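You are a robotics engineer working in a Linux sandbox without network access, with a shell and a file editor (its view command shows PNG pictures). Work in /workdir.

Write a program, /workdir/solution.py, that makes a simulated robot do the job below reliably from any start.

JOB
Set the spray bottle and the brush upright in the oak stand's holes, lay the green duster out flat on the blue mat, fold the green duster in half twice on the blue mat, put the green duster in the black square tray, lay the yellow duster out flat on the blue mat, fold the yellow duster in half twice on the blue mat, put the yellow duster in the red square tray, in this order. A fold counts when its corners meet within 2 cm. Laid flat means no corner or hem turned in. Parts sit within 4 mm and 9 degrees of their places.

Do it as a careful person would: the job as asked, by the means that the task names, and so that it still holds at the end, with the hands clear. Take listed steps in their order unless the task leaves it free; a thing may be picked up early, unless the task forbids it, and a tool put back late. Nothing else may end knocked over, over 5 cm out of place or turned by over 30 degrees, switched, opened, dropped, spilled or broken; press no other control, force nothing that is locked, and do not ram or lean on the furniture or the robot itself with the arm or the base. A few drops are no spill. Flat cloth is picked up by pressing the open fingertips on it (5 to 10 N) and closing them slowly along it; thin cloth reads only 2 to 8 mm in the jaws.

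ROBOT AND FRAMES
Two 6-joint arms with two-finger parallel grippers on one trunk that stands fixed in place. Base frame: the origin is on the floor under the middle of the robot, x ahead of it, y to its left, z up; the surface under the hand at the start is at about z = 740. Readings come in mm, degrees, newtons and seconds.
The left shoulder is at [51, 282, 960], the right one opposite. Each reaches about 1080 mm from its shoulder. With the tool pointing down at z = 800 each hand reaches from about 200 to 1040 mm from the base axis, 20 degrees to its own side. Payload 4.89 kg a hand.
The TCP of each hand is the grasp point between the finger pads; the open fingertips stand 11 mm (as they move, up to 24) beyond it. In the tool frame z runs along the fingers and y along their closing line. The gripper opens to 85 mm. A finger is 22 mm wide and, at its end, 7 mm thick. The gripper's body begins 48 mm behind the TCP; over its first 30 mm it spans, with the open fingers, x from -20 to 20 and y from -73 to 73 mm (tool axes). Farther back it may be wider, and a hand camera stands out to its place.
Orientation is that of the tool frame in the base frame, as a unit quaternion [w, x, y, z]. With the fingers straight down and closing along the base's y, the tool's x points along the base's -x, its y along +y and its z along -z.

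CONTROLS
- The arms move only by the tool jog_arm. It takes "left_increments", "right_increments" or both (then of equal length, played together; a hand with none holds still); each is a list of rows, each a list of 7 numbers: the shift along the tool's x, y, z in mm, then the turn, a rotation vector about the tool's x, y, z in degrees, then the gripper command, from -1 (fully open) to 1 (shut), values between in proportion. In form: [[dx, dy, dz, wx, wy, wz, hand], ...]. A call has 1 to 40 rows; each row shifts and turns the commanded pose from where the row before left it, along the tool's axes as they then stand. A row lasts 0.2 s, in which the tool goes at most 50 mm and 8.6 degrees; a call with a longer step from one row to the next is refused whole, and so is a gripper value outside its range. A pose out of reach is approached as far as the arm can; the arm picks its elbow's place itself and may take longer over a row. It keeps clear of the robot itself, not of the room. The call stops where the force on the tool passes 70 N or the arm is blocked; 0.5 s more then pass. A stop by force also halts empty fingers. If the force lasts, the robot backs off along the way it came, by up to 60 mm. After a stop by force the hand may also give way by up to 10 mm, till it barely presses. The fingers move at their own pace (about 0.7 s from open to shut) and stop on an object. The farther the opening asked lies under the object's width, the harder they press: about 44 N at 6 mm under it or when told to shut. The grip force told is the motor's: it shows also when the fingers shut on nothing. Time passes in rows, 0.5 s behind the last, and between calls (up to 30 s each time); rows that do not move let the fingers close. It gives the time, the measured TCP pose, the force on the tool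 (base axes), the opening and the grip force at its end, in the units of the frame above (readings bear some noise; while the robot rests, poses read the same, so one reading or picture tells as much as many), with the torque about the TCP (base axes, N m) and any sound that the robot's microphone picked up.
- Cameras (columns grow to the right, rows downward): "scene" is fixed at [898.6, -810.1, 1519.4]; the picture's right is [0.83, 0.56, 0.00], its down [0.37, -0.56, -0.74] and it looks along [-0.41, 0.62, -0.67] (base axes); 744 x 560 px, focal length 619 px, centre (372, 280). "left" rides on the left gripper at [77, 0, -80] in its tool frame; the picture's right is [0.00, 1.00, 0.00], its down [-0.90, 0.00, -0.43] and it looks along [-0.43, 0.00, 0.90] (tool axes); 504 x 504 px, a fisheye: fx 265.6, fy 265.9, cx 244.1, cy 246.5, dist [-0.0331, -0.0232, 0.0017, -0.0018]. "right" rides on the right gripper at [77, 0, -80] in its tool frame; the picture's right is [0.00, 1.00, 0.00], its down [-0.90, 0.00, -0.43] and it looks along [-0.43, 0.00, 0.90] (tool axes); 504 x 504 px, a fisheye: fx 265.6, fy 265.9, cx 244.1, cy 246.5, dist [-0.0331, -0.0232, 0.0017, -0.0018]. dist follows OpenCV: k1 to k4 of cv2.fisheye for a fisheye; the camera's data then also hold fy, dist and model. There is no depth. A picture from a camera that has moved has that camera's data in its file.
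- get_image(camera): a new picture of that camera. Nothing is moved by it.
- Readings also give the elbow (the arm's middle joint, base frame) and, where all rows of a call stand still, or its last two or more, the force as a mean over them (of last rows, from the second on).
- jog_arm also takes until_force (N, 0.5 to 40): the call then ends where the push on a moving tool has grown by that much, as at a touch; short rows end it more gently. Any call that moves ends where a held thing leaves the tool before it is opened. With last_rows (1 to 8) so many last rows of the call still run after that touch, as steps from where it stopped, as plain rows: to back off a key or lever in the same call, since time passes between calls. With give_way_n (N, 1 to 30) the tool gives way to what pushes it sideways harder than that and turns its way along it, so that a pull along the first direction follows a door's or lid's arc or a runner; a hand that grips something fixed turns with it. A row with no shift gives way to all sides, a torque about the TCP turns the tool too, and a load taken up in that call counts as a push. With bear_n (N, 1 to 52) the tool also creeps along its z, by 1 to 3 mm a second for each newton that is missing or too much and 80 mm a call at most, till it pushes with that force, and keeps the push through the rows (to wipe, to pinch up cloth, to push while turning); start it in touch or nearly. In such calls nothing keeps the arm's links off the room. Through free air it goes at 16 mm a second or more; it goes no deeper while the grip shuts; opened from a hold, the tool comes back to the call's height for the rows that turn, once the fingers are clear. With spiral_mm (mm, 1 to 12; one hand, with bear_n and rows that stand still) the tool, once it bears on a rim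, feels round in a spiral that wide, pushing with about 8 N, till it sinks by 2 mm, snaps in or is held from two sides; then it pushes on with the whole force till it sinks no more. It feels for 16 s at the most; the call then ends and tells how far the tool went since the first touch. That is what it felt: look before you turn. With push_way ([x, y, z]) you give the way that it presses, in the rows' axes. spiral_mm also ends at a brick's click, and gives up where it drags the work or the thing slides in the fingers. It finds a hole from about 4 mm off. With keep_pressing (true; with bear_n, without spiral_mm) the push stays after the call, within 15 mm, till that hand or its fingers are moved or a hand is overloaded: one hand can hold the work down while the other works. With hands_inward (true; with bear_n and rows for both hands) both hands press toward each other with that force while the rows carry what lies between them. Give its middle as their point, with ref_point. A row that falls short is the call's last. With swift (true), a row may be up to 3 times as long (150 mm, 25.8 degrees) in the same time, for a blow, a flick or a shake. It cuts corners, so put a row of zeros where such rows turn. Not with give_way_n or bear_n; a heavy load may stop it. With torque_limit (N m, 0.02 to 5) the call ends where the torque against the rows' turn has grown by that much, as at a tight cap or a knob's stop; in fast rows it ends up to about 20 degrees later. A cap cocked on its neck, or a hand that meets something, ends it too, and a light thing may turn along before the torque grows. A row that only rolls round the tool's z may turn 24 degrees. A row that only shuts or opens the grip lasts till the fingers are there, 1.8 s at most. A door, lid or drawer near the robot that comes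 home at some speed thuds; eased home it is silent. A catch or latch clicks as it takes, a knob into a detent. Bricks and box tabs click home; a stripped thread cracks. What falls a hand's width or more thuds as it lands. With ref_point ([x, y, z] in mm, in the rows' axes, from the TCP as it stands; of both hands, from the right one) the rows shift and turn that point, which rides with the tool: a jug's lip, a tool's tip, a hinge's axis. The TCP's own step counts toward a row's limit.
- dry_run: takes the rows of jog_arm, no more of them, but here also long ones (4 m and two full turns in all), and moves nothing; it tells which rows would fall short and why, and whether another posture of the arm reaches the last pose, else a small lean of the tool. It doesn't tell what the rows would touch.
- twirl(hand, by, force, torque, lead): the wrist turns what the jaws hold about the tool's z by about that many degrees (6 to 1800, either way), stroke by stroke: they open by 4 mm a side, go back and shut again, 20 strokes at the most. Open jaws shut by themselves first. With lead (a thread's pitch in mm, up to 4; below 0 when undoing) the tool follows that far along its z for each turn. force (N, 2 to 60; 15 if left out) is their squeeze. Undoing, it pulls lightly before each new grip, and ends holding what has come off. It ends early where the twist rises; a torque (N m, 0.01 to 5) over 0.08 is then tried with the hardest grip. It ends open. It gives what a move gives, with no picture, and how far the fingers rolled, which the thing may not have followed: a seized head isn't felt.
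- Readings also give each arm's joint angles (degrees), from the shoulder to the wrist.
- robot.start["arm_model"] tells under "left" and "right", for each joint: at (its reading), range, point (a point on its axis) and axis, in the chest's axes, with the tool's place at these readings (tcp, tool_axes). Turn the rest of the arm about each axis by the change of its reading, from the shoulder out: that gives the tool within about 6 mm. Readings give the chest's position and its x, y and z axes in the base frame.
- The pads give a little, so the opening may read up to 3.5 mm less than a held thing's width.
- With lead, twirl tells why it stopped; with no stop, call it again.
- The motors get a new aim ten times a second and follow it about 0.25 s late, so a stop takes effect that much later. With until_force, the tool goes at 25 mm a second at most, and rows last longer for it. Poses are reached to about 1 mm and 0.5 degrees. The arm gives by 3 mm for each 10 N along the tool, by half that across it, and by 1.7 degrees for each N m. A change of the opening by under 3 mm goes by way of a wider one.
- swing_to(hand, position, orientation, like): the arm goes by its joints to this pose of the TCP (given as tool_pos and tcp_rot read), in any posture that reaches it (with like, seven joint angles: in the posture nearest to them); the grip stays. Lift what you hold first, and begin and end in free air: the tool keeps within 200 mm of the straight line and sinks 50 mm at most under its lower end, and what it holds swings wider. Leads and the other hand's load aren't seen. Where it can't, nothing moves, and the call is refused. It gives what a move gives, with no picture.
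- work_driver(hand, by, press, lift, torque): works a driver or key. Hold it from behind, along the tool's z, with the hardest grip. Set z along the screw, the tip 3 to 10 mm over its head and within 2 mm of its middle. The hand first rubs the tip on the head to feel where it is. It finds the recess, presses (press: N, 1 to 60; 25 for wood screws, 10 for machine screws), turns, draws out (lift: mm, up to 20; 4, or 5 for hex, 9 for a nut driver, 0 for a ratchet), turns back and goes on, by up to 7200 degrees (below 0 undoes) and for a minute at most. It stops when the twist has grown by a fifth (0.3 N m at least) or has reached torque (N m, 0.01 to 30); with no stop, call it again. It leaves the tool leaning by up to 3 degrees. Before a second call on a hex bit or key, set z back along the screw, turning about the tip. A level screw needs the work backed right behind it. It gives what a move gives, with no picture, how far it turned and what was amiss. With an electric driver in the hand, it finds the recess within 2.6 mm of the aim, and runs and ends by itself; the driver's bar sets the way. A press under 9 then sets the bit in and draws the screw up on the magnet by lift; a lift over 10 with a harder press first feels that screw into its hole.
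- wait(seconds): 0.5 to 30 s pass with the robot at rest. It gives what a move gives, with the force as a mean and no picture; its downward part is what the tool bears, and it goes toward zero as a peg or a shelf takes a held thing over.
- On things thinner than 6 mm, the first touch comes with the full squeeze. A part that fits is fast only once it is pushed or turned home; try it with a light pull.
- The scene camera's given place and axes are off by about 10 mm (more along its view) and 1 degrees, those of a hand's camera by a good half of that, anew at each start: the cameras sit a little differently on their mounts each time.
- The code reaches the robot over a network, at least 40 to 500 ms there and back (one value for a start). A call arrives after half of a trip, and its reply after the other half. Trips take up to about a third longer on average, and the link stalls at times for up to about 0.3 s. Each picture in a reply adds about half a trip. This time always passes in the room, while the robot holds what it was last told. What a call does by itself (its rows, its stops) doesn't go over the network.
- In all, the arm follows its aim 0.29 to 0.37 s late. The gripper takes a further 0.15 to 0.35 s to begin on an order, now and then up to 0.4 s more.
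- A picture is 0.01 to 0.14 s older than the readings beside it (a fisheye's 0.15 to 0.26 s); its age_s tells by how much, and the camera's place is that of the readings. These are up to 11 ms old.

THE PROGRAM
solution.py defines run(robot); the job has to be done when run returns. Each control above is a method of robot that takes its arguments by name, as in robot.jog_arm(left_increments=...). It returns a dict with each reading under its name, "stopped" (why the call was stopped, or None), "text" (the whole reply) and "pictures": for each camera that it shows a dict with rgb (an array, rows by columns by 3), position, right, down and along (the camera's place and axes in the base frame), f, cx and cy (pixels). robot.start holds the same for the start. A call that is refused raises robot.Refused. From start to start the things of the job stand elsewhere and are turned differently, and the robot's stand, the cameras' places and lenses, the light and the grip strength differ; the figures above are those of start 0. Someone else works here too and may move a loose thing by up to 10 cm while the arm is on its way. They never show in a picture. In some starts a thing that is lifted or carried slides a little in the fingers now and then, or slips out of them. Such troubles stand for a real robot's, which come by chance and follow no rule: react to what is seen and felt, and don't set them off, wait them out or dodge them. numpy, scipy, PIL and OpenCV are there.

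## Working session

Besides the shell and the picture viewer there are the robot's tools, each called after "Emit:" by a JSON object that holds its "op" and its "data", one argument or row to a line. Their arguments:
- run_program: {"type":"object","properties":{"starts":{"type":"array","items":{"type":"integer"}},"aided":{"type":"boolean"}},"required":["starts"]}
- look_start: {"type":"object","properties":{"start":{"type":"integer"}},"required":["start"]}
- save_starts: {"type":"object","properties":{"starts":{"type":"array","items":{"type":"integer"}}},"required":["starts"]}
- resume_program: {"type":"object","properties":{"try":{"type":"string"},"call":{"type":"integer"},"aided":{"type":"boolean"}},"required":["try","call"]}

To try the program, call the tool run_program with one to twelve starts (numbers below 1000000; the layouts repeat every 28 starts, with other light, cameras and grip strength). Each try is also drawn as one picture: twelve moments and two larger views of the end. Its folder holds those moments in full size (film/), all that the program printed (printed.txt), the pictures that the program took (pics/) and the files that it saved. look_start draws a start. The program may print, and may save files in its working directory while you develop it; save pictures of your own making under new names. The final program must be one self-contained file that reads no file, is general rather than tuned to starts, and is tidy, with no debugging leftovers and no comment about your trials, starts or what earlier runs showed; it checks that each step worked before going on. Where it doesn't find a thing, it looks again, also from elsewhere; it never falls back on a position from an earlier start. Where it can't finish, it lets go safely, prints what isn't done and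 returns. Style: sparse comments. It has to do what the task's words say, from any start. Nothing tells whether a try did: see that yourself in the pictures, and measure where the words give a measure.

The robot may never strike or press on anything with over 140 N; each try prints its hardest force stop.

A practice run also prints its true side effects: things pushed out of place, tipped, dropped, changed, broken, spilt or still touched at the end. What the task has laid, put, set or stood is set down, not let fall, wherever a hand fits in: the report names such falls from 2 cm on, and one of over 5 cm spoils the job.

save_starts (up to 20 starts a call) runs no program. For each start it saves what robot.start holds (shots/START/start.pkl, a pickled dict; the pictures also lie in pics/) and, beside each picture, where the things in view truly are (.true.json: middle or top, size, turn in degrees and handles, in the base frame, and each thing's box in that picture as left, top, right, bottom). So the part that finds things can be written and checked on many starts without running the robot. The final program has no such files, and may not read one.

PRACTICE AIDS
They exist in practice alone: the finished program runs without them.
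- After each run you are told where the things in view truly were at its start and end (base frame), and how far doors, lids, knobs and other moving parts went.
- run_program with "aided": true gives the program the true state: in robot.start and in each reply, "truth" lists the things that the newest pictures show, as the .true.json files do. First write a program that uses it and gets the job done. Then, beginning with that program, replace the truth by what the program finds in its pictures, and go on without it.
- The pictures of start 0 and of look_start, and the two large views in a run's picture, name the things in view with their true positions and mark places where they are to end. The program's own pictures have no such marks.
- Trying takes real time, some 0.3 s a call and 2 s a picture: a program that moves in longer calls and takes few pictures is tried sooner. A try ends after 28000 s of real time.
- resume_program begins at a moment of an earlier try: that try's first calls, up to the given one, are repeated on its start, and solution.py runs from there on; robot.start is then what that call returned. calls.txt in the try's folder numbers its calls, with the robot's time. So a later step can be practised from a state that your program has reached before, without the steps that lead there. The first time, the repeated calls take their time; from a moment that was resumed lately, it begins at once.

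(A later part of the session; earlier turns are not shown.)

```bash
cd /workdir/dev; cat p2_vision.py p3_motion.py
```

```text
# ------------------------------------------------------------------ vision

COLOURS = {  # hue from, hue to, least saturation, least value
    "blue": (203, 232, 0.30, 0.25), "green": (105, 168, 0.22, 0.08), "yellow": (36.5, 62, 0.42, 0.12),
    "red": (345, 372, 0.42, 0.15), "oak": (18, 38, 0.27, 0.15), "teal": (172, 203, 0.27, 0.20),
}


class View:
    """One hand-camera picture with its pose, corrected for the camera's seat on its mount."""

    def __init__(self, pic, mount, tint=None):
        self.pic = pic
        self.place(mount)
        rgb = cv2.GaussianBlur(pic["rgb"].astype(np.float32), (0, 0), 0.7)
        rows, cols = np.indices(rgb.shape[:2])
        self.clear = (np.hypot(cols - pic["cx"], rows - pic["cy"]) < 250)
        if tint is None:
            low = rgb.min(2)
            tint = np.median(rgb[low >= np.percentile(low, 92)], 0)
        self.tint = tint / tint.mean()
        rgb /= self.tint
        self.rgb = (rgb / np.percentile(rgb.min(2), 96)).astype(np.float32)

    def place(self, mount):
        axes = np.column_stack([self.pic[k] for k in ("right", "down", "along")])
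        self.pos = np.asarray(self.pic["position"], float) + axes @ mount[:3]
        self.axes = axes @ turn(mount[3:])

    def hide(self, p, R, width):
        """Marks the gripper's own image as unseen."""
        hidden = np.zeros(self.clear.shape, np.uint8)
        for part in gripper_parts(width, 3)[:5]:
            hull = cv2.convexHull(np.int32(self.pixel(p + part @ R.T)))
            cv2.fillConvexPoly(hidden, hull, 1)
        self.clear &= hidden == 0

    def bend(self, a):
        k = self.pic["dist"]
        return a * (1 + a**2 * (k[0] + a**2 * (k[1] + a**2 * (k[2] + a**2 * k[3]))))

    def pixel(self, points):
        c = (np.asarray(points, float) - self.pos) @ self.axes
        r = np.hypot(c[..., 0], c[..., 1]) + 1e-9
        k = self.bend(np.minimum(np.arctan2(r, c[..., 2]), 1.4)) / r
        p = self.pic
        return np.stack([p["cx"] + p["f"] * k * c[..., 0], p["cy"] + p["fy"] * k * c[..., 1]], -1)

    def rays(self, uv):
        """Directions in the camera's own axes."""
        p, uv = self.pic, np.asarray(uv, float)
        x, y = (uv[..., 0] - p["cx"]) / p["f"], (uv[..., 1] - p["cy"]) / p["fy"]
        r = np.hypot(x, y) + 1e-9
        angles = np.linspace(0, 1.4, 400)
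        a = np.interp(r, self.bend(angles), angles)
        return np.stack([np.sin(a) * x / r, np.sin(a) * y / r, np.cos(a)], -1)

    def hit(self, rays, z):
        d = rays @ self.axes.T
        return self.pos[:2] + d[..., :2] * ((z - self.pos[2]) / np.minimum(d[..., 2], -1e-3))[..., None]

    def sample(self, points, image=None):
        uv = self.pixel(points).astype(np.float32)
        flat = uv.reshape(-1, uv.shape[-2], 2)
        out = cv2.remap(self.rgb if image is None else image, flat[..., 0], flat[..., 1], cv2.INTER_LINEAR)
        return out.reshape(uv.shape[:-1] + out.shape[2:])


def hsv(rgb):
    return np.moveaxis(cv2.cvtColor(np.ascontiguousarray(rgb, np.float32), cv2.COLOR_RGB2HSV), -1, 0)


def coloured(rgb, name):
    h, s, v = hsv(rgb)
    if name == "black":
        return (v > 0.02) & (v < 0.55) & ((s < 0.25) | (v < 0.2))
    if name == "brown":
        return (h > 5) & (h < 42) & (s > 0.13) & (s < 0.36) & (v > 0.15) & (v < 0.62)
    h0, h1, s0, v0 = COLOURS[name]
    return ((h - h0) % 360 < h1 - h0) & (s > s0) & (v > v0)


def disc(r):
    return cv2.getStructuringElement(cv2.MORPH_ELLIPSE, (2 * int(r) + 1,) * 2)


def tidy(mask, gaps=1, specks=1):
    m = cv2.morphologyEx(mask.astype(np.uint8), cv2.MORPH_CLOSE, disc(gaps))
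    return cv2.morphologyEx(m, cv2.MORPH_OPEN, disc(specks))


def outlines(mask):
    """Outer contours as (column, row) arrays, the largest first."""
    found = cv2.findContours(mask.astype(np.uint8), cv2.RETR_EXTERNAL, cv2.CHAIN_APPROX_NONE)[0]
    return [c[:, 0] for c in sorted(found, key=cv2.contourArea, reverse=True)]


def mat_rim(view):
    """Rays to the mat's edge, where it borders on the bare table."""
    rgb = cv2.resize(view.rgb, None, fx=2, fy=2, interpolation=cv2.INTER_LINEAR)
    _, s, v = hsv(rgb)
    blue = tidy(coloured(rgb, "blue"), 2, 4) > 0
    if blue.sum() < 20000:
        return np.zeros((0, 3))
    edge = tidy((cv2.dilate(blue.astype(np.uint8), disc(4)) > 0) & (s > 0.55 * np.median(s[blue])), 1, 1)
    other = (v < 0.45) | ((s > 0.3) & ~coloured(rgb, "blue"))
    other = cv2.dilate(tidy(other, 1, 2), disc(10))
    c = outlines(edge)[0][::4]
    c = c[(other[c[:, 1], c[:, 0]] == 0) & (c.min(1) > 8) & (c.max(1) < len(rgb) - 8)]
    uv = (c - 0.5) / 2
    return view.rays(uv[view.clear[uv[:, 1].astype(int), uv[:, 0].astype(int)]])


def calibrate(views):
    """Fits both cameras' mounts and the mat's rectangle to the mat's edges in all views."""
    rims = [(h, v, mat_rim(v)) for h in HANDS for v in views[h]]
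    rims = [r for r in rims if len(r[2]) > 60]
    if any(sum(h == g for g, _, _ in rims) < 2 for h in HANDS):
        return None
    (x, y), size, yaw = cv2.minAreaRect(np.float32(np.vstack([v.hit(r, MAT) for _, v, r in rims])))
    if abs(wrap(yaw, 180)) > 45:
        size = size[::-1]

    def misfit(q):
        u = toward(q[14])
        out = [q[:12] / np.tile([6, 6, 6, 0.7, 0.7, 0.7], 2)]
        for h, v, rays in rims:
            v.place(q[:6] if h == "left" else q[6:12])
            p = v.hit(rays, MAT)
            d = p - q[12:14]
            off = np.maximum(abs(d @ u) - q[15], abs(d @ perp(u)) - q[16])
            height = v.pos[2] - MAT
            out.append(off * 150 * height / (height**2 + ((p - v.pos[:2])**2).sum(1)))
        return np.concatenate(out)

    q = np.r_[np.zeros(12), x, y, wrap(yaw, 90), np.divide(size, 2) - 6]
    for scale in (3.0, 0.4):
        fit = least_squares(misfit, q, loss="soft_l1", f_scale=scale, max_nfev=25)
        q = fit.x
    misfit(q)
    if np.median(abs(fit.fun)) > 0.5:
        return None
    return {"left": q[:6], "right": q[6:12]}, q[12:14], q[15:17], np.median(abs(fit.fun))


class Chart:
    """A view redrawn as a plan of one level: columns run along x, rows along y."""

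    def __init__(self, view, centre, reach, z, step=1.0):
        self.step, self.origin = step, np.asarray(centre[:2], float) - reach
        marks = np.arange(0, 2 * reach + step, step)
        self.xy = self.origin + np.stack(np.meshgrid(marks, marks), -1)
        points = np.dstack([self.xy, np.full(self.xy.shape[:2], z)])
        self.seen = view.sample(points, view.clear.astype(np.float32)) > 0.99
        self.rgb = view.sample(points) * self.seen[..., None]

    def place(self, cells):
        return self.origin + np.asarray(cells) * self.step

    def mask(self, name):
        return coloured(self.rgb, name)

    def shapes(self, mask):
        return [self.place(c) for c in outlines(mask)]


def box_distance(p, a, b):
    return np.maximum(abs(p[..., 0]) - a, abs(p[..., 1]) - b)


def stand_distance(p):
    d = box_distance(p, 55, 30)
    for item in ITEMS.values():
        d = np.maximum(d, item["bore"] - np.hypot(p[..., 0] - item["hole"], p[..., 1]))
    return d


def local(points, centre, yaw):
    u = toward(yaw)
    return (points - centre) @ np.column_stack([u, perp(u)])


def match(chart, mask, shape, reach, period):
    """Centre, yaw and score of a flat shape, given by its signed distance, in a mask."""
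    k = int(round(2.5 / chart.step))
    small = cv2.blur(np.float32(mask) - 0.5 * chart.seen, (k, k))[::k, ::k] * 2
    n = int(reach / (k * chart.step))
    marks = np.arange(-n, n + 1) * k * chart.step
    grid = np.stack(np.meshgrid(marks, marks), -1)
    small = np.pad(small, n).astype(np.float32)
    best = (-1e9,)
    for yaw in np.arange(0, period, 5.0):
        d = shape(local(grid, 0, yaw))
        pattern = np.float32(np.clip(-d / 2, -1, 1) * (d < 12))
        _, score, _, cell = cv2.minMaxLoc(cv2.matchTemplate(small, pattern, cv2.TM_CCORR) / abs(pattern).sum())
        best = max(best, (score, yaw, cell))
    score, yaw, cell = best
    q = np.r_[chart.place(np.multiply(cell, k)), yaw, 0]
    if score > 0.3:
        cells = np.vstack(cv2.findContours(np.uint8(mask), cv2.RETR_LIST, cv2.CHAIN_APPROX_NONE)[0])[:, 0]
        inside = cv2.erode(np.uint8(chart.seen), disc(2), borderValue=0)[cells[:, 1], cells[:, 0]] > 0
        edge = chart.place(cells[inside])
        for near in (5.0, 2.5):
            edge = edge[abs(shape(local(edge, q[:2], q[2]))) < near]
            if len(edge) < 40:
                return q[:2], q[2], 0.0
            q = least_squares(lambda q: shape(local(edge, q[:2], q[2])) - q[3], q, loss="cauchy", f_scale=near / 5).x
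    return q[:2], q[2], score


def find_stand(view, near, reach):
    chart = Chart(view, near, reach, STAND_TOP, 0.5 if reach < 200 else 1.25)
    oak = tidy(chart.mask("oak"), 1, 2) > 0
    if oak.sum() * chart.step**2 < 1200:
        return None
    warmth = chart.rgb[..., 0] - chart.rgb[..., 2]
    face = tidy(oak & (warmth > 0.68 * np.percentile(warmth[oak], 70)), 1, 1)
    centre, yaw, score = match(chart, face, stand_distance, 76, 360)
    return (centre, yaw) if score > 0.45 else None


def find_tray(view, colour, near, reach, behind=None):
    chart = Chart(view, near, reach, TRAY_RIM, 1.25)
    if behind:
        chart.seen &= cv2.dilate(tidy(chart.mask(behind), 2, 2), disc(3)) == 0
    mask = (tidy(chart.mask(colour), 3, 3) > 0) & chart.seen
    centre, yaw, score = match(chart, mask, lambda p: box_distance(p, 85, 85), 135, 90)
    return (centre, wrap(yaw, 90)) if score > (0.4 if behind else 0.78) else None


def find_tops(view, item, near, reach, z):
    """Places of an upright item's round top, supposed at height z, the likeliest first."""
    r = item["crown"]
    chart = Chart(view, near, reach, z, 0.4 if reach < 100 else 1.0)
    mask = tidy(chart.mask(item["colour"]), 1, 0.55 * r / chart.step)
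    found = []
    for rim in chart.shapes(mask):
        size = cv2.contourArea(np.float32(rim)) / (np.pi * r * r)
        if not 0.55 < size < 3.2:
            continue
        away = rim.mean(0) - view.pos[:2]
        slant = np.linalg.norm(away) / (view.pos[2] - z)
        away = unit(away)
        c = rim.mean(0) + away * (((rim - rim.mean(0)) @ away).max() - r)
        arc = rim[(rim - c) @ away > (-0.1 * r if slant > 0.1 else -3 * r)]
        fit = least_squares(lambda q: np.r_[np.linalg.norm(arc - q[:2], axis=1) - q[2], 3 * (q[2] - r)],
                            np.r_[c, r], loss="soft_l1", f_scale=0.5)
        flaw = np.mean(abs(fit.fun)) + abs(fit.x[2] - r) / 2
        if flaw < 1.6:
            found.append((flaw, fit.x[:2]))
    return [c for _, c in sorted(found, key=lambda f: f[0])]


class Sheet:
    """A duster's outline; its corners run near right, far right, far left, near left."""

    def __init__(self, rim, whole):
        self.rim, self.whole = rim, whole
        m = cv2.moments(np.float32(rim))
        self.area, self.centre = m["m00"], np.array([m["m10"], m["m01"]]) / m["m00"]
        middle, size, yaw = cv2.minAreaRect(np.float32(rim))
        self.middle = np.array(middle)
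        self.size = np.array(size if abs(wrap(yaw, 180)) <= 45 else size[::-1])
        self.yaw = wrap(yaw, 90)
        flat = local(rim, self.middle, self.yaw)
        diagonals = np.array([[-1, -1], [1, -1], [1, 1], [-1, 1]])
        scores = flat @ diagonals.T
        self.corners = np.array([rim[s > s.max() - 0.8].mean(0) for s in scores.T])
        self.near = [rim[s > s.max() - 1.5].mean(0) for s in (flat @ [-2.5, -1], flat @ [-2.5, 1])]
        self.sides = np.linalg.norm(np.roll(self.corners, -1, 0) - self.corners, axis=1)
        quad = np.float32(self.corners)
        self.dent = max(cv2.pointPolygonTest(quad, tuple(map(float, p)), True) for p in rim[::4])
        self.blunt = max(np.ptp(flat[s > s.max() - 11] @ unit(perp(d))) for s, d in zip(scores.T, diagonals))

    def hem(self, near, inward):
        """Where a finger coming that way meets the outline near a point."""
        d = self.rim - near
        met = (d @ inward)[(abs(d @ perp(inward)) < 10) & (abs(d @ inward) < 45)]
        return near + inward * (np.median(met) if len(met) else 0), inward

    def point(self, away_from):
        """The outline's farthest point from a place, and the way from there into the cloth."""
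        p = self.rim[np.argmax(np.linalg.norm(self.rim - away_from, axis=1))]
        return p, unit(self.rim[np.linalg.norm(self.rim - p, axis=1) < 40].mean(0) - p)

    def has_left(self, view, colour, p, z):
        """Tells whether a close view shows the outline round a point somewhere else."""
        chart = Chart(view, p, 50, z)
        known = cv2.fillPoly(np.zeros(chart.seen.shape, np.uint8), [np.int32(self.rim - chart.origin)], 1)
        return cv2.erode(np.uint8((known != tidy(chart.mask(colour), 2, 2)) & chart.seen), disc(8)).sum() > 60


def find_sheet(view, colour, near, reach, z):
    chart = Chart(view, near, reach, z)
    mask = tidy(chart.mask(colour), 2, 2)
    found = outlines(mask)
    if not found or cv2.contourArea(found[0]) < 4000:
        return None
    seen = cv2.erode(np.uint8(chart.seen), disc(2), borderValue=0)
    return Sheet(chart.place(found[0]), bool(seen[found[0][:, 1], found[0][:, 0]].all()))


# ------------------------------------------------------------------ motion

class Blocked(Exception):
    pass


def way(p=None, R=None, width=None, rows=1):
    """A waypoint; None keeps what the hand has."""
    return p, R, width, rows


def within(hand, p, R, limit=STRETCH):
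    """The nearest place toward the shoulder that the arm reaches."""
    p = np.array(p, float)
    while posture(hand, p, R)[0] > limit:
        p -= 2 * unit(p - 242 * R[:, 2] - [60, 420 * SIDE[hand], 960]) * [1, 1, 0.3]
    return p


class Arms:
    """Keeps each hand's commanded pose and turns waypoints into rows."""

    def __init__(self, robot):
        self.robot, self.state = robot, dict(robot.start)
        self.aim = {h: (*self.pose(h), 85.0) for h in HANDS}
        self.mount = {h: np.zeros(6) for h in HANDS}
        self.tint = {h: None for h in HANDS}

    def pose(self, hand):
        w, x, y, z = self.state[hand + "_tcp_rot"]
        return np.array(self.state[hand + "_tool_pos"], float), Rotation.from_quat([x, y, z, w]).as_matrix()

    def width(self, hand):
        return self.state[hand + "_grip_width"]

    def move(self, plans, step=48.0, **options):
        """Plays equally long lists of waypoints together; tells whether the call was stopped."""
        rows = {h: [] for h in plans}
        for ways in zip(*plans.values()):
            legs, n = {}, 1
            for h, (p, R, w, least) in zip(plans, ways):
                p0, R0, w0 = self.aim[h]
                R, w = R0 if R is None else R, w0 if w is None else w
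                p = p0 if p is None else within(h, p, R, STRETCH + 12)
                self.aim[h] = p, R, w
                legs[h] = (p - p0, R0, rotvec(R0.T @ R), w0, w)
                n = max(n, least, int(np.ceil(max(dist(p, p0) / step, np.linalg.norm(legs[h][2]) / 8.4))))
            for h, (shift, R0, spin, w0, w) in legs.items():
                for i in range(n):
                    grip = np.clip(1 - 2 * (w0 + (w - w0) * (i + 1) / n) / 85, -1, 1)
                    rows[h].append(np.r_[shift @ R0 @ turn(spin * i / n) / n, spin / n, grip].tolist())
        stopped = None
        for first in range(0, len(rows[h]), 40):
            reply = self.robot.jog_arm(**{h + "_increments": r[first:first + 40] for h, r in rows.items()}, **options)
            self.state.update(reply)
            stopped = reply["stopped"]
            if stopped:
                break
        for h in plans:
            (p, R), (p0, R0, w) = self.pose(h), self.aim[h]
            if not stopped and not options and dist(p, p0) > 30:
                stopped = f"the {h} hand fell short"
            strayed = np.linalg.norm(rotvec(R.T @ R0)) > (2 if options else 0.7)
            self.aim[h] = (p if stopped or options else p + np.clip(p0 - p, -2, 2), R if strayed else R0, w)
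        if stopped and not options:
            raise Blocked(stopped)
        return stopped

    def go(self, hand, p=None, R=None, width=None, rows=1, **options):
        return self.move({hand: [way(p, R, width, rows)]}, **options)

    def settle(self, hand, p):
        """Trims the level position to a fraction of a millimetre."""
        for _ in range(4):
            miss = (p - self.pose(hand)[0]) * [1, 1, 0]
            if np.linalg.norm(miss) < 0.45:
                break
            self.move({hand: [way(self.aim[hand][0] + miss), way(rows=1)]})

    def look(self, hand):
        reply = self.robot.get_image(camera=hand)
        self.state.update(reply)
        view = View(reply["pictures"][hand], self.mount[hand], self.tint[hand])
        view.hide(*self.pose(hand), min(self.width(hand), 85))
        return view

    def look_from(self, hand, lens, yaw=0.0, pitch=0.0, width=None):
        """Takes a picture with the lens at that place, or as near to it as the arm reaches."""
        R = lean(down(yaw), toward(yaw), pitch)
        self.move({hand: [way(within(hand, lens - R @ LENS, R), R, width), way(rows=2)]})
        return self.look(hand)

    def rise(self, hands, z):
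        low = [h for h in hands if self.aim[h][0][2] < z - 5]
        if low:
            self.move({h: [way(at(self.aim[h][0], z))] for h in low})

    def park(self, *hands):
        away = [h for h in hands if dist(self.aim[h][0], PARK[h]) > 20]
        self.rise(away, 890)
        if away:
            self.move({h: [way(PARK[h], down(), 85)] for h in away})
```

```bash
cd /workdir/dev; cat p4_items.py dbg.py m_cloth.py m_items.py top.py lg.sh mk.sh
```

```text
# ------------------------------------------------------------ the work place

class Bench:
    """The mat's place, found together with the cameras' mounts."""

    def __init__(self, arms):
        self.arms = arms
        arms.park("right")
        for lens in ([600, 80, 1120], [720, -60, 1120], [720, 220, 1120], [500, 80, 1200]):
            first = arms.look_from("left", lens)
            rim = mat_rim(first)
            if len(rim) > 100:
                break
        else:
            raise Unfinished("the blue mat was not found")
        middle = np.array(cv2.minAreaRect(np.float32(first.hit(rim, MAT)))[0])
        views = {"left": [first], "right": []}
        for shift in (0, 30):
            for h in HANDS:
                s = SIDE[h]
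                arms.park(*set(HANDS) - {h})
                for dx, dy, z, yaw, pitch in ((-120, 60, 1080, 0, 0), (-60, 60, 960, -90, 0), (-60, -30, 1020, 70, -15)):
                    views[h].append(arms.look_from(h, at(middle + [dx, (dy + shift) * s], z + shift), yaw * s, pitch))
            fit = calibrate(views)
            if fit:
                break
        else:
            raise Unfinished("the cameras could not be calibrated on the mat")
        arms.mount, self.mat, self.half = fit[:3]
        arms.tint = {h: np.median([v.tint for v in views[h]], 0) for h in HANDS}

    def survey(self):
        """Views of the table to the right of the mat, from ever other places."""
        self.arms.park("left")
        self.arms.rise(["right"], 900)
        for dx, dy, z in ((-130, -430, 1130), (0, -480, 1100), (-150, -300, 1100), (-200, -560, 1080), (40, -280, 1060)):
            yield self.arms.look_from("right", at(self.mat + [dx, dy], z))


# ------------------------------------------------------- bottle and brush

def hole_place(stand, item):
    return stand[0] + toward(stand[1]) * item["hole"]


def room(p, R, width, posts, held=0.0):
    """The gripper's least distance from upright things, each given as place and top."""
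    points = p + np.vstack(gripper_parts(width)) @ R.T
    gaps = [60.0]
    for xy, top in posts:
        gaps.append(np.maximum(np.linalg.norm(points[:, :2] - xy, axis=1) - 16, points[:, 2] - top).min())
        if held:
            gaps.append(max(dist(p[:2], xy) - 32, p[2] - held - top))
    return min(gaps)


def best_grasp(xy, z, hover, width, pitch, posts):
    """Worth and orientation of the best grasp with that pitch."""
    outward = heading(xy - [60, -420])
    best = (-1e9, down())
    for yaw in outward + np.arange(-100, 101, 10):
        R = lean(down(yaw), toward(yaw), pitch)
        over = max(posture("right", at(xy, h), R)[0] for h in (z, hover)) - STRETCH
        worth = min(room(at(xy, z), R, width, posts), 18) - abs(yaw - outward) / 25 - 2 * max(over, 0)
        best = max(best, (worth, R), key=lambda b: b[0])
    return best


class Seating:
    """Sets the bottle and the brush into the stand with the right hand."""

    def __init__(self, arms, bench):
        self.arms, self.bench = arms, bench
        self.stand, self.spots = None, {}

    def spot(self, view, name, near, reach):
        item = ITEMS[name]
        for c in find_tops(view, item, near, reach, TABLE + item["top"]):
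            behind = view.pos[:2] + (c - view.pos[:2]) * (view.pos[2] - STAND_TOP) / (view.pos[2] - TABLE - item["top"])
            if name == "brush" and min(dist(behind, hole_place(self.stand, i)) for i in ITEMS.values()) < 14:
                continue
            if box_distance(local(c, *self.stand), 55, 30) > 0:
                return c
        return None

    def find(self, names):
        middle = self.bench.mat + [0, -400]
        self.stand, self.spots = None, {}
        for view in self.bench.survey():
            self.stand = self.stand or find_stand(view, middle, 380)
            for name in names:
                if self.stand and self.spots.get(name) is None:
                    self.spots[name] = self.spot(view, name, middle, 380)
            if self.stand and all(self.spots[n] is not None for n in names):
                return
        if not self.stand or self.spots[names[0]] is None:
            raise Unfinished(f"the {names[0] if self.stand else 'oak stand'} was not found")

    def posts(self, name):
        return [(xy, HOLE_FLOOR + ITEMS[n]["height"]) for n, xy in self.spots.items() if n != name and xy is not None]

    def plan(self, name):
        item, posts = ITEMS[name], self.posts(name)
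        z, best = TABLE + item["grip"], (-1e9,)
        for pitch in (0, 6, 12, 18, 24):
            pick = best_grasp(self.spots[name], z, TABLE + item["height"] + 36, 2 * item["body"] + 22, pitch, posts)
            put = best_grasp(hole_place(self.stand, item), z + 8, z + 48, 2 * item["body"] + 14, pitch, posts)
            best = max(best, (min(pick[0], put[0]) - pitch / 3, pick[1], put[1]), key=lambda b: b[0])
        return best[1:]

    def pick(self, name):
        """Grasps the item; gives the orientation planned for setting it down."""
        arms, item = self.arms, ITEMS[name]
        opening, hover = 2 * item["body"] + 22, TABLE + item["height"] + 36
        view = arms.look_from("right", at(self.spots[name] - [20, 0], 985))
        for close in (False, True, True, True):
            seen = self.spot(view, name, self.spots[name], 130)
            if seen is None:
                return None
            moved, self.spots[name] = dist(seen, self.spots[name]), seen
            if close and moved < 4:
                break
            R, R_put = self.plan(name)
            arms.move({"right": [way(at(seen, max(hover, 880)), R, opening), way(at(seen, hover)), way(rows=2)]})
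            view = arms.look("right")
        else:
            return None
        goal = arms.aim["right"][0] * [1, 1, 0] + UP * (TABLE + item["grip"])
        if arms.go("right", goal, step=15, until_force=5):
            return None
        arms.settle("right", at((goal[:2] + seen) / 2, goal[2]))
        arms.move({"right": [way(width=2 * item["body"] - 2, rows=4), way(width=0), way(rows=1)]})
        return R_put if arms.width("right") > item["body"] else None

    def route(self, name, goal, R):
        """Waypoints to above the hole, low and round the other item where that can be."""
        item, posts = ITEMS[name], self.posts(name)
        p0, R0, _ = self.arms.aim["right"]
        detours = [xy + toward(a) * r for xy, _ in posts for r in (75, 110) for a in range(0, 360, 30)]
        routes = []
        for z in (goal[2], TABLE + 115 + item["grip"]):
            for via in [(p0[:2] + goal[:2]) / 2] + detours:
                marks = [at(p0, z), at(via, z), at(goal, z)]
                poses = [(marks[i] + (marks[i + 1] - marks[i]) * t, R0 @ turn(rotvec(R0.T @ R) * (i + t) / 2))
                         for i in (0, 1) for t in np.linspace(0, 1, 9)]
                gap = min(room(p, Q, 32, posts, item["grip"]) for p, Q in poses)
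                over = max(posture("right", p, Q)[0] for p, Q in poses) - STRETCH
                cost = dist(*marks[:2]) + dist(*marks[1:]) + 3 * z + 60 * max(12 - gap, 0) + 40 * max(over, 0)
                routes.append((cost, [way(marks[0], rows=3), way(*poses[8]), way(marks[2], R), way(goal)]))
        return min(routes, key=lambda r: r[0])[1]

    def insert(self, name, R):
        arms, item = self.arms, ITEMS[name]
        hover = STAND_TOP + item["grip"] + 12
        for _ in range(3):
            goal = at(hole_place(self.stand, item), hover)
            arms.move({"right": self.route(name, goal, R) + [way(rows=2)]}, step=25)
            if arms.width("right") < item["body"]:
                return
            self.stand = find_stand(arms.look("right"), self.stand[0], 170) or self.stand
            if dist(hole_place(self.stand, item), goal[:2]) < 8:
                break
            R = self.plan(name)[1]
        goal = at(hole_place(self.stand, item), hover)
        arms.settle("right", goal)
        arms.go("right", arms.aim["right"][0] - UP * 48, step=5, until_force=5)
        if arms.pose("right")[0][2] - item["grip"] > STAND_TOP - 14:
            R = arms.aim["right"][1]
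            arms.go("right", rows=4, bear_n=10, spiral_mm=6, push_way=(-UP @ R).tolist())
        arms.move({"right": [way(width=2 * item["body"] + 14, rows=3), way(rows=2)]})

    def seated(self, name):
        arms, item = self.arms, ITEMS[name]
        view = arms.look_from("right", at(hole_place(self.stand, item) - [70, 0], 990))
        self.stand = find_stand(view, self.stand[0], 170) or self.stand
        hole = hole_place(self.stand, item)
        return any(dist(c, hole) < 4.5 for c in find_tops(view, item, hole, 50, HOLE_FLOOR + item["top"]))

    def seat(self, name, done):
        arms = self.arms
        for _ in range(5):
            self.find([name] + [n for n in ITEMS if n != name and n not in done])
            self.spots.update({n: hole_place(self.stand, ITEMS[n]) for n in done})
            R = self.pick(name)
            if R is not None:
                self.insert(name, R)
            arms.go("right", width=2 * ITEMS[name]["body"] + 14)
            arms.rise(["right"], 880)
            arms.go("right", width=85)
            if R is not None and self.seated(name):
                return
        raise Unfinished(f"the {name} is not in its hole")



# ---- development hooks
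import pickle, json, sys
np.set_printoptions(precision=1, suppress=True, linewidth=200)
LOG = []; TRUTH = {}
def log(*a):
    LOG.append(' '.join(str(x) for x in a)); open('log.txt', 'a').write(LOG[-1] + '\n')
class Spy:
    def __init__(s, r): s.r = r; s.start = r.start; s.Refused = r.Refused; s.n = 0; s.note(r.start)
    def note(s, r):
        tr = r.get('truth')
        if tr:
            for t in (tr['things'] if isinstance(tr, dict) else tr): TRUTH[t['name']] = t
    def where(s):
        f = sys._getframe(2); o = []
        while f and len(o) < 4 and f.f_code.co_name != 'run':
            if f.f_code.co_name not in ('move', 'moved', 'go', 'look', 'looked', '<genexpr>'): o.append(f'{f.f_code.co_name}:{f.f_lineno}')
            f = f.f_back
        return '<'.join(o)
    def jog_arm(s, **k):
        s.n += 1; r = s.r.jog_arm(**k); o = {a: b for a, b in k.items() if 'increments' not in a}
        log(f'#{s.n} t={r["t"]}', s.where(), o or '', *[f'| {h[0]} {r[h+"_tool_pos"]} F{r[h+"_ft_force"]} w{r[h+"_grip_width"]}' for h in HANDS if h + '_increments' in k], (r['stopped'] or '')[:90],
            ' ~ ' + r['text'][:300].replace('\n', ' / ') if 'spiral_mm' in k else '', *['SOUND ' + l for l in r['text'].split('\n') if 'sound' in l.lower() or 'heard' in l.lower()])
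        return r
    def wait(s, **k):
        s.n += 1; return s.r.wait(**k)
    def get_image(s, camera):
        s.n += 1; r = s.r.get_image(camera=camera); s.note(r); log(f"#{s.n} PIC", camera, s.where()); return r
_look = Arms.look
def looked(self, hand):
    v = _look(self, hand)
    pic = {k: x for k, x in v.pic.items() if k != 'rgb'}
    pickle.dump(dict(pic=pic, mount=self.mount[hand], tint=self.tint[hand], pose=self.pose(hand), w=self.width(hand), truth=dict(TRUTH), hand=hand, where=self.robot.where()), open(f'v{self.robot.n:03d}.pkl', 'wb'))
    return v
Arms.look = looked
def tr(n):
    t = TRUTH.get(n)
    return t and {k: t[k] for k in ('centre', 'top', 'yaw', 'tilt', 'foot_top_z', 'corners', 'top_z') if k in t}

_move = Arms.move
def moved(self, plans, step=48.0, **o):
    last = {}
    for h, ws in plans.items():
        p = self.aim[h][0]
        for w in ws: p = p if w[0] is None else np.asarray(w[0], float)
        last[h] = p
    r = _move(self, plans, step, **o)
    if not o: open('err.txt', 'a').write(''.join(f'{self.robot.n} {h[0]} {self.pose(h)[0] - last[h]} {rotvec(self.pose(h)[1] @ self.aim[h][1].T)}\n' for h in plans))
    return r
Arms.move = moved

def note(tag, colour, s=None):
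    t = TRUTH.get(colour + ' duster', {})
    log('NOTE', tag, colour, *([] if s is None else ['c', s.corners.round().astype(int).tolist(), 'sides', s.sides, 'size', s.size, 'area', int(s.area), 'dent %.1f blunt %.0f' % (s.dent, s.blunt)]), t.get('top_z'))
def peek(arms, hand, xy, yaw, tag, z=755, back=105, high=95):
    """oblique close-up of xy, the camera looking along yaw"""
    lens = at(xy - toward(yaw) * back, z + high + 45)
    arms.rise([hand], 870)
    v = arms.look_from(hand, lens, yaw, 0, 85); log('PEEK', tag, arms.robot.n, xy, yaw)

KEYS = {0: [498, 258, 1070], 1: [687, 356, 1018], 2: [520, 210, 1025], 3: [602, 321, 1046], 4: [530, 182, 1063], 5: [543, 139, 1068], 6: [684, 311, 1006], 7: [608, 314, 1041], 8: [527, 190, 1035], 9: [531, 179, 1083], 10: [614, 211, 1086], 11: [610, 207, 1018], 12: [613, 237, 1084], 13: [536, 166, 1078], 14: [526, 193, 1077], 15: [588, 254, 1006], 16: [703, 371, 1052], 17: [550, 238, 1028], 18: [520, 210, 1075], 19: [596, 175, 993], 20: [572, 211, 1006], 21: [650, 272, 1075], 22: [574, 274, 1075], 23: [536, 163, 996], 24: [504, 246, 1064], 25: [625, 281, 1020], 26: [582, 212, 1088], 27: [654, 349, 1090]}
def which(robot): return min(KEYS, key=lambda i: dist(KEYS[i], robot.start['left_tool_pos']))
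def both(arms, tag):
    for h in HANDS: arms.look(h); log('SHOT', tag, h)

SHOTS = []
def shot(arms, hands, tag):
    if SHOTS:
        for h in hands: arms.look(h); log('SHOT', tag, h, arms.width(h))

def above(arms, xy, tag, marks=()):
    arms.rise(['right'], 870); arms.look_from('right', at(xy, 900), 0, 0, 85)
    log('TOP', tag, json.dumps([np.round(xy).tolist()] + [np.round(m).tolist() for m in marks]))
O = dict(out1='O', out2='O'); G = dict(shut2=4)
VAR = {23: {}, 13: G, 3: O, 6: dict(O, **G), 7: G, 10: {}}
COLS = (('green', 'black'), ('yellow', 'red'))
def run(robot):
    P.update(VAR.get(which(robot), {})); log('PAR', P)
    arms = Arms(Spy(robot))
    bench = Bench(arms)
    for colour, tray in COLS:
        try:
            d = Duster(arms, bench, colour, tray)
            s = s0 = d.lay_flat()
            d.fold_first(s)
            s = s1 = d.see(750, 240); note('fold1', colour, s)
            d.fold_second(s)
            t = d.find_tray()
            s = d.see(758, 195, 'right'); note('fold2', colour, s)
            above(arms, s1.corners[0], 'mat', [s0.corners[0], s1.corners[0]])
            d.stow(s, t)
            s = d.see(760, 195, 'right'); note('stow', colour, s); log('tray', t, tr('duster tray ' + tray))
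            above(arms, s.corners[0], 'tray')
        except (Unfinished, Blocked) as e:
            print('FAIL', e); log('FAIL', e); break
    arms.park(*HANDS)
def run(robot):
    arms = Arms(Spy(robot))
    bench = Bench(arms)
    log('mat', bench.mat, tr('blue mat'), arms.mount)
    s = Seating(arms, bench); done = []
    for name in ITEMS:
        try:
            s.seat(name, done); print(name, 'ok', arms.state['t'])
        except (Unfinished, Blocked) as e:
            print('FAIL', e); break
        done.append(name)
        log(name, s.stand, tr('oak stand'), tr('spray bottle'), tr('dusting brush'))
    arms.park(*HANDS)
from sheets import *
import json
ims = []; S = 200; reach = 40
for d in sorted(glob.glob('/workdir/runs/' + sys.argv[1])):
    for n, l in entries(d, 'TOP'):
        m = np.array(json.loads(l[l.index('[['):])); v = load(d, n); c = m[0] + [12, 12]
        ch = Chart(v, c, reach, 756, 2 * reach / S); rgb = ch.rgb[:S, :S]
        g = rgb.sum(2); cl = coloured(rgb, 'green') | coloured(rgb, 'yellow'); ref = np.median(g[cl]) if cl.any() else 1
        k = np.clip(1 + 2.2 * (g / ref - 1), 0.05, 1.6) * ref / (g + 1e-6)
        rgb = np.where(cl[..., None], rgb * k[..., None] * 1.35 / ref, rgb)
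        im = Image.fromarray(np.uint8(np.clip(rgb, 0, 1) ** .8 * 255).transpose(1, 0, 2)[::-1, ::-1].copy()); D = ImageDraw.Draw(im)
        px = lambda p: (S / 2 - (p[1] - c[1]) * S / 2 / reach, S / 2 - (p[0] - c[0]) * S / 2 / reach)
        for p, col in zip(m[1:], ('red', 'cyan')):
            x, y = px(p); D.ellipse((x - 2, y - 2, x + 2, y + 2), fill=col)
        for i in range(0, S, 25): D.line((i, S - 4, i, S), fill='black'); D.line((0, i, 4, i), fill='black')
        D.text((6, 2), d.split('_')[-1][5:] + ' ' + l[4:l.index('[[')], fill=(255, 0, 255)); ims.append(im)
tile(ims, int(sys.argv[2]))
for d in /workdir/runs/$1; do echo -n "${d##*_start}: "; grep -E "^(NOTE|PINCH|MOVED|BLOCKED|FAIL)" $d/log.txt | sed -E 's/NOTE sheet (.).* area ([0-9]+)[0-9]{3} .*/\1\2/; s/NOTE (fold.|stow).*sides \[([^]]*)\].* area ([0-9]+)[0-9]{2} .*/\1[\2]\3/; s/PINCH /p/; s/\.[0-9]*//g; s/  */ /g; s/fold/f/; s/ \]/]/; s/\[ /[/; s/, /,/; s/BLOCKED.*(left the tool|force|short).*/B:\1/' | tr '\n' ' '; echo; done
cd /workdir/dev; cat p1_base.py par.py p2_vision.py p3_motion.py p4_items.py p5_cloth.py dbg.py $1 > ../solution.py; python3 -c "exec(open(\"../solution.py\").read())"; date
```

```bash
cd /workdir/dev; python3 top.py '021*' 8; sh lg.sh '021*' | cut -c200-500
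```

```text
w[128 129 122 132]166 
 264 130 259]339 p[6] f2[131 121 130 130]169 p[11] stow[130 117 124 120]159 
73 p[13] stow[148 124 130 109]165 
[127 130 111 135]173 
 p[13] stow[133 128 135 119]174 
[128 136 125 128]171 
```

View /workdir/v/m.png

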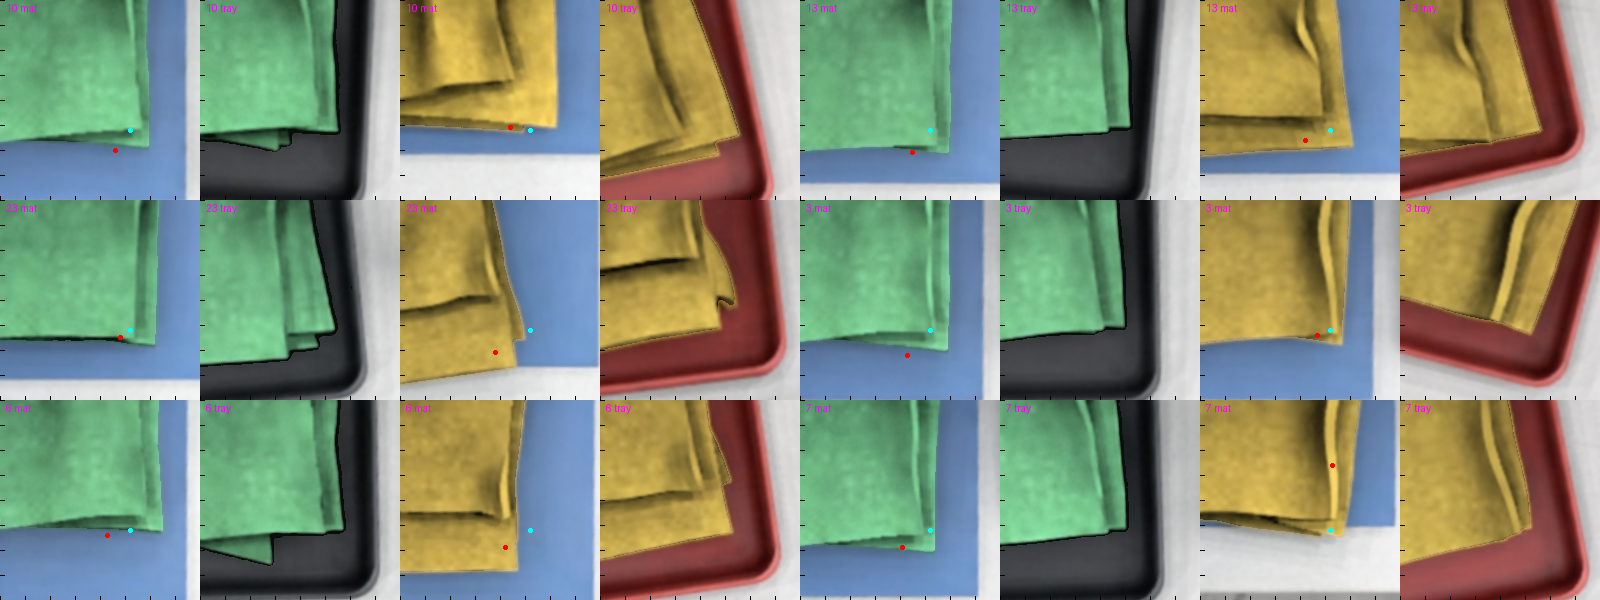

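```bash
cd /workdir/dev; cat sheets.py; for s in 23 6 7 10; do grep -E "^(NOTE)" ../runs/021_start$s/log.txt | cut -c1-200; echo; done
```

```text
import sys, glob, pickle, os, re
from PIL import Image, ImageDraw
exec(open('/workdir/dev/p1_base.py').read() + open('/workdir/dev/p2_vision.py').read())
def load(d, n):
    m = pickle.load(open(f'{d}/v{n:03d}.pkl', 'rb'))
    fs = sorted(f for f in glob.glob(d + '/pics/*.png') if not os.path.basename(f).startswith('000'))
    ns = [int(l.split()[0][1:]) for l in open(d + '/log.txt') if ' PIC ' in l]
    rgb = np.array(Image.open(fs[ns.index(n)]).convert('RGB'))
    v = View(dict(m['pic'], rgb=rgb), m['mount'], m['tint']); v.hide(*m['pose'], min(m['w'], 85)); v.meta = m
    return v
def entries(d, pat):
    last = None
    for l in open(d + '/log.txt'):
        if ' PIC ' in l: last = int(l.split()[0][1:])
        if re.match(pat, l): yield last, l
def tile(ims, cols, out='m'):
    S = ims[0].size; M = Image.new('RGB', (S[0] * cols, S[1] * ((len(ims) + cols - 1) // cols)))
    for i, im in enumerate(ims): M.paste(im, (S[0] * (i % cols), S[1] * (i // cols)))
    M.save(f'/workdir/v/{out}.png')
if __name__ == '__main__':
    # sheets.py runs pattern reach z cols [size]
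    ims = []; reach, z, cols = map(int, sys.argv[3:6]); S = int(sys.argv[6]) if len(sys.argv) > 6 else 310
    for d in sorted(glob.glob('/workdir/runs/' + sys.argv[1])):
        for n, l in entries(d, sys.argv[2]):
            v = load(d, n)
            if l.startswith('PEEK'):
                xy = np.array([float(x) for x in re.findall(r'\[(.*?)\]', l)[0].split()]); u = v.pixel(at(xy, 755)).astype(int)
                im = Image.fromarray(np.uint8(np.clip(v.rgb * 330, 0, 255))).crop((u[0] - reach, u[1] - reach, u[0] + reach, u[1] + reach)).resize((S, S), Image.LANCZOS)
            else:
                c = np.array(eval(re.search(r' c (\[\[.*?\]\])', l).group(1))).mean(0)
                ch = Chart(v, c, reach, z, 2 * reach / S); im = Image.fromarray(np.uint8(np.clip(ch.rgb * 300, 0, 255))[:S, :S].transpose(1, 0, 2)[::-1, ::-1].copy())
            ImageDraw.Draw(im).text((3, 3), f'{d.split("_")[-1]} #{n} ' + ' '.join(l.split()[1:3]), fill=(255, 0, 255)); ims.append(im)
    tile(ims, cols)
NOTE sheet green c [[647, 229], [837, 232], [824, 489], [634, 479]] sides [190.2 256.7 190.9 250.4] size [198.  285.1] area 49033 dent 11.9 blunt 29 777.0
NOTE sheet green c [[643, -132], [899, -134], [902, 125], [644, 129]] sides [256.  258.5 257.5 261. ] size [265.2 266. ] area 65992 dent 7.5 blunt 16 755.0
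NOTE fold1 green c [[646, -136], [772, -131], [776, 134], [647, 123]] sides [126.1 265.  128.9 259.5] size [132.1 273.9] area 32945 dent 7.1 blunt 19 761.0
NOTE fold2 green c [[641, -144], [769, -157], [771, -19], [642, -12]] sides [128.7 137.5 129.7 132. ] size [134.2 143. ] area 17447 dent 4.5 blunt 22 774.0
NOTE stow green c [[674, -381], [797, -377], [784, -238], [659, -236]] sides [123.1 139.6 125.  145.8] size [140.8 148.4] area 18122 dent 9.8 blunt 30 779.0
NOTE sheet yellow c [[941, 199], [1102, 178], [1120, 429], [943, 447]] sides [161.8 251.6 177.4 248. ] size [178.2 296.8] area 45714 dent 3.7 blunt 37 778.0
NOTE sheet yellow c [[642, 171], [892, 176], [880, 422], [627, 409]] sides [250.6 246.3 253.9 238.5] size [263.3 252.2] area 61821 dent 15.4 blunt 19 757.0
NOTE sheet yellow c [[651, -140], [901, -131], [892, 114], [638, 116]] sides [250.2 245.2 254.5 255.9] size [266.  262.2] area 64214 dent 8.4 blunt 19 758.0
NOTE sheet yellow c [[632, -131], [888, -131], [896, 124], [639, 127]] sides [256.  254.6 256.5 258.1] size [260.4 268.3] area 65336 dent 6.0 blunt 16 753.0
NOTE fold1 yellow c [[641, -145], [761, -123], [725, 143], [591, 104]] sides [122.4 269.  139.1 253.9] size [140.9 273.2] area 34424 dent 4.0 blunt 19 763.0
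NOTE fold2 yellow c [[628, -140], [765, -128], [742, 1], [609, -22]] sides [138.  130.5 135.1 118.9] size [140.9 137.4] area 17306 dent 5.9 blunt 24 782.0
NOTE stow yellow c [[908, -362], [1056, -354], [1023, -234], [894, -253]] sides [148.2 124.9 130.1 109.8] size [149.9 130.7] area 16541 dent 5.6 blunt 27 792.0

NOTE sheet green c [[499, 261], [688, 270], [668, 528], [477, 511]] sides [189.2 259.1 191.3 250.9] size [198.6 287.1] area 49180 dent 12.5 blunt 31 777.0
NOTE sheet green c [[518, -90], [773, -96], [780, 160], [523, 169]] sides [255.1 256.1 256.7 259.6] size [263.7 265. ] area 65488 dent 7.4 blunt 16 755.0
NOTE fold1 green c [[520, -99], [646, -92], [650, 174], [519, 160]] sides [125.7 266.  131.2 259. ] size [131. 275.] area 33240 dent 5.7 blunt 23 759.0
NOTE fold2 green c [[520, -109], [645, -115], [644, 24], [514, 25]] sides [124.6 139.  129.5 134.1] size [133. 144.] area 17434 dent 5.5 blunt 21 772.0
NOTE stow green c [[517, -345], [642, -354], [634, -220], [511, -214]] sides [125.3 134.7 123.6 131.1] size [137.6 148.5] area 17445 dent 5.3 blunt 30 782.0
NOTE sheet yellow c [[760, 252], [907, 246], [931, 497], [755, 519]] sides [147.1 252.1 177.4 267. ] size [177.9 297.5] area 45668 dent 8.7 blunt 41 778.0
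NOTE sheet yellow c [[760, 252], [907, 245], [931, 496], [754, 518]] sides [147.2 252.7 178.4 266.6] size [178.5 298.6] area 45902 dent 8.3 blunt 41 778.0
NOTE sheet yellow c [[559, -138], [807, -97], [763, 149], [511, 115]] sides [251.  250.4 253.8 258. ] size [265.7 265.3] area 65004 dent 7.1 blunt 18 749.0
NOTE sheet yellow c [[506, -86], [764, -91], [776, 165], [519, 172]] sides [258.  256.3 257.1 258.3] size [264.2 267.3] area 65597 dent 6.7 blunt 15 753.0
NOTE fold1 yellow c [[513, -96], [635, -90], [636, 178], [500, 157]] sides [122.1 268.  137.6 253.3] size [138.2 276.2] area 34746 dent 2.9 blunt 22 763.0
NOTE fold2 yellow c [[498, -88], [630, -105], [634, 25], [500, 33]] sides [133.1 130.1 134.2 121. ] size [141.2 141. ] area 17635 dent 4.7 blunt 30 781.0
NOTE stow yellow c [[728, -355], [861, -343], [838, -216], [705, -238]] sides [133.5 128.9 135.  119.1] size [145.5 136. ] area 17432 dent 6.0 blunt 34 783.0

NOTE sheet green c [[599, 260], [789, 278], [754, 534], [565, 507]] sides [190.4 258.6 190.6 249.8] size [198.3 284.8] area 49145 dent 12.0 blunt 28 777.0
NOTE sheet green c [[598, -93], [854, -97], [858, 160], [601, 168]] sides [256.  257.  256.6 260.5] size [264.4 265.4] area 65941 dent 7.5 blunt 16 753.0
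NOTE fold1 green c [[605, -104], [726, -94], [727, 172], [598, 155]] sides [120.9 266.  130.1 258.6] size [130.8 277.2] area 33245 dent 4.5 blunt 28 759.0
NOTE fold2 green c [[598, -105], [724, -116], [725, 23], [593, 29]] sides [126.5 139.  132.1 134.1] size [135.4 145.1] area 17371 dent 5.4 blunt 22 772.0
NOTE stow green c [[640, -305], [767, -303], [756, -169], [625, -172]] sides [126.5 134.5 131.  134.4] size [141.3 142.2] area 17670 dent 6.6 blunt 22 778.0
NOTE sheet yellow c [[826, 295], [986, 276], [1001, 529], [824, 543]] sides [161.6 252.9 177.6 248. ] size [178. 296.] area 45614 dent 4.5 blunt 42 778.0
NOTE sheet yellow c [[598, 226], [847, 249], [823, 495], [571, 464]] sides [250.  247.2 254.  239.6] size [259.2 256.6] area 61370 dent 23.0 blunt 18 763.0
NOTE sheet yellow c [[600, -97], [851, -95], [849, 155], [594, 158]] sides [251.  250.  254.5 255.6] size [264.3 263.1] area 64750 dent 7.7 blunt 18 749.0
NOTE fold1 yellow c [[574, -96], [700, -103], [723, 166], [596, 157]] sides [126.7 269.5 127.3 254. ] size [131.  276.5] area 32555 dent 9.1 blunt 22 761.0
NOTE fold2 yellow c [[575, -100], [697, -122], [710, 16], [582, 32]] sides [124.1 139.1 128.9 131.7] size [137.  143.6] area 17466 dent 5.6 blunt 23 773.0
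NOTE stow yellow c [[872, -338], [1000, -324], [964, -192], [841, -213]] sides [128.3 136.6 125.1 128.3] size [141.  141.5] area 17173 dent 7.3 blunt 24 778.0

NOTE sheet green c [[568, 234], [759, 234], [753, 489], [562, 483]] sides [191.2 255.7 191.1 249.1] size [198.4 286.3] area 48945 dent 13.4 blunt 30 777.0
NOTE sheet green c [[599, -94], [855, -95], [857, 163], [600, 166]] sides [256.  258.  257.5 260.5] size [264.6 265.5] area 66005 dent 6.8 blunt 16 753.0
NOTE fold1 green c [[607, -100], [728, -92], [726, 174], [602, 160]] sides [121.3 266.  124.8 260. ] size [130.7 274.7] area 32859 dent 5.7 blunt 28 759.0
NOTE fold2 green c [[601, -106], [727, -113], [725, 25], [595, 27]] sides [126.2 138.  130.  133.1] size [135.6 143.2] area 17396 dent 4.9 blunt 23 772.0
NOTE stow green c [[600, -304], [731, -313], [724, -177], [597, -174]] sides [130.8 136.2 126.5 130. ] size [140. 143.] area 17477 dent 4.6 blunt 25 781.0
NOTE sheet yellow c [[879, 275], [1039, 285], [1008, 535], [832, 519]] sides [160.5 252.2 176.8 247.9] size [178.2 297.3] area 45551 dent 4.0 blunt 47 778.0
NOTE sheet yellow c [[601, 211], [850, 235], [822, 482], [571, 452]] sides [250.1 248.5 253.4 242.4] size [259.5 256.2] area 62181 dent 15.2 blunt 19 757.0
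NOTE sheet yellow c [[587, -82], [838, -96], [852, 152], [600, 173]] sides [251.4 248.9 253.3 255.3] size [264.5 262.5] area 64475 dent 7.5 blunt 19 750.0
NOTE fold1 yellow c [[586, -90], [712, -89], [717, 180], [588, 167]] sides [126.  269.  129.7 257. ] size [130.4 273.1] area 32870 dent 5.7 blunt 19 761.0
NOTE fold2 yellow c [[589, -98], [719, -102], [713, 30], [585, 36]] sides [130.6 132.7 127.6 133.5] size [131.9 145.2] area 17387 dent 3.1 blunt 23 781.0
NOTE stow yellow c [[829, -365], [953, -334], [905, -214], [786, -240]] sides [128.3 129.9 122.5 132.7] size [134.5 143.8] area 16652 dent 4.5 blunt 25 785.0
```

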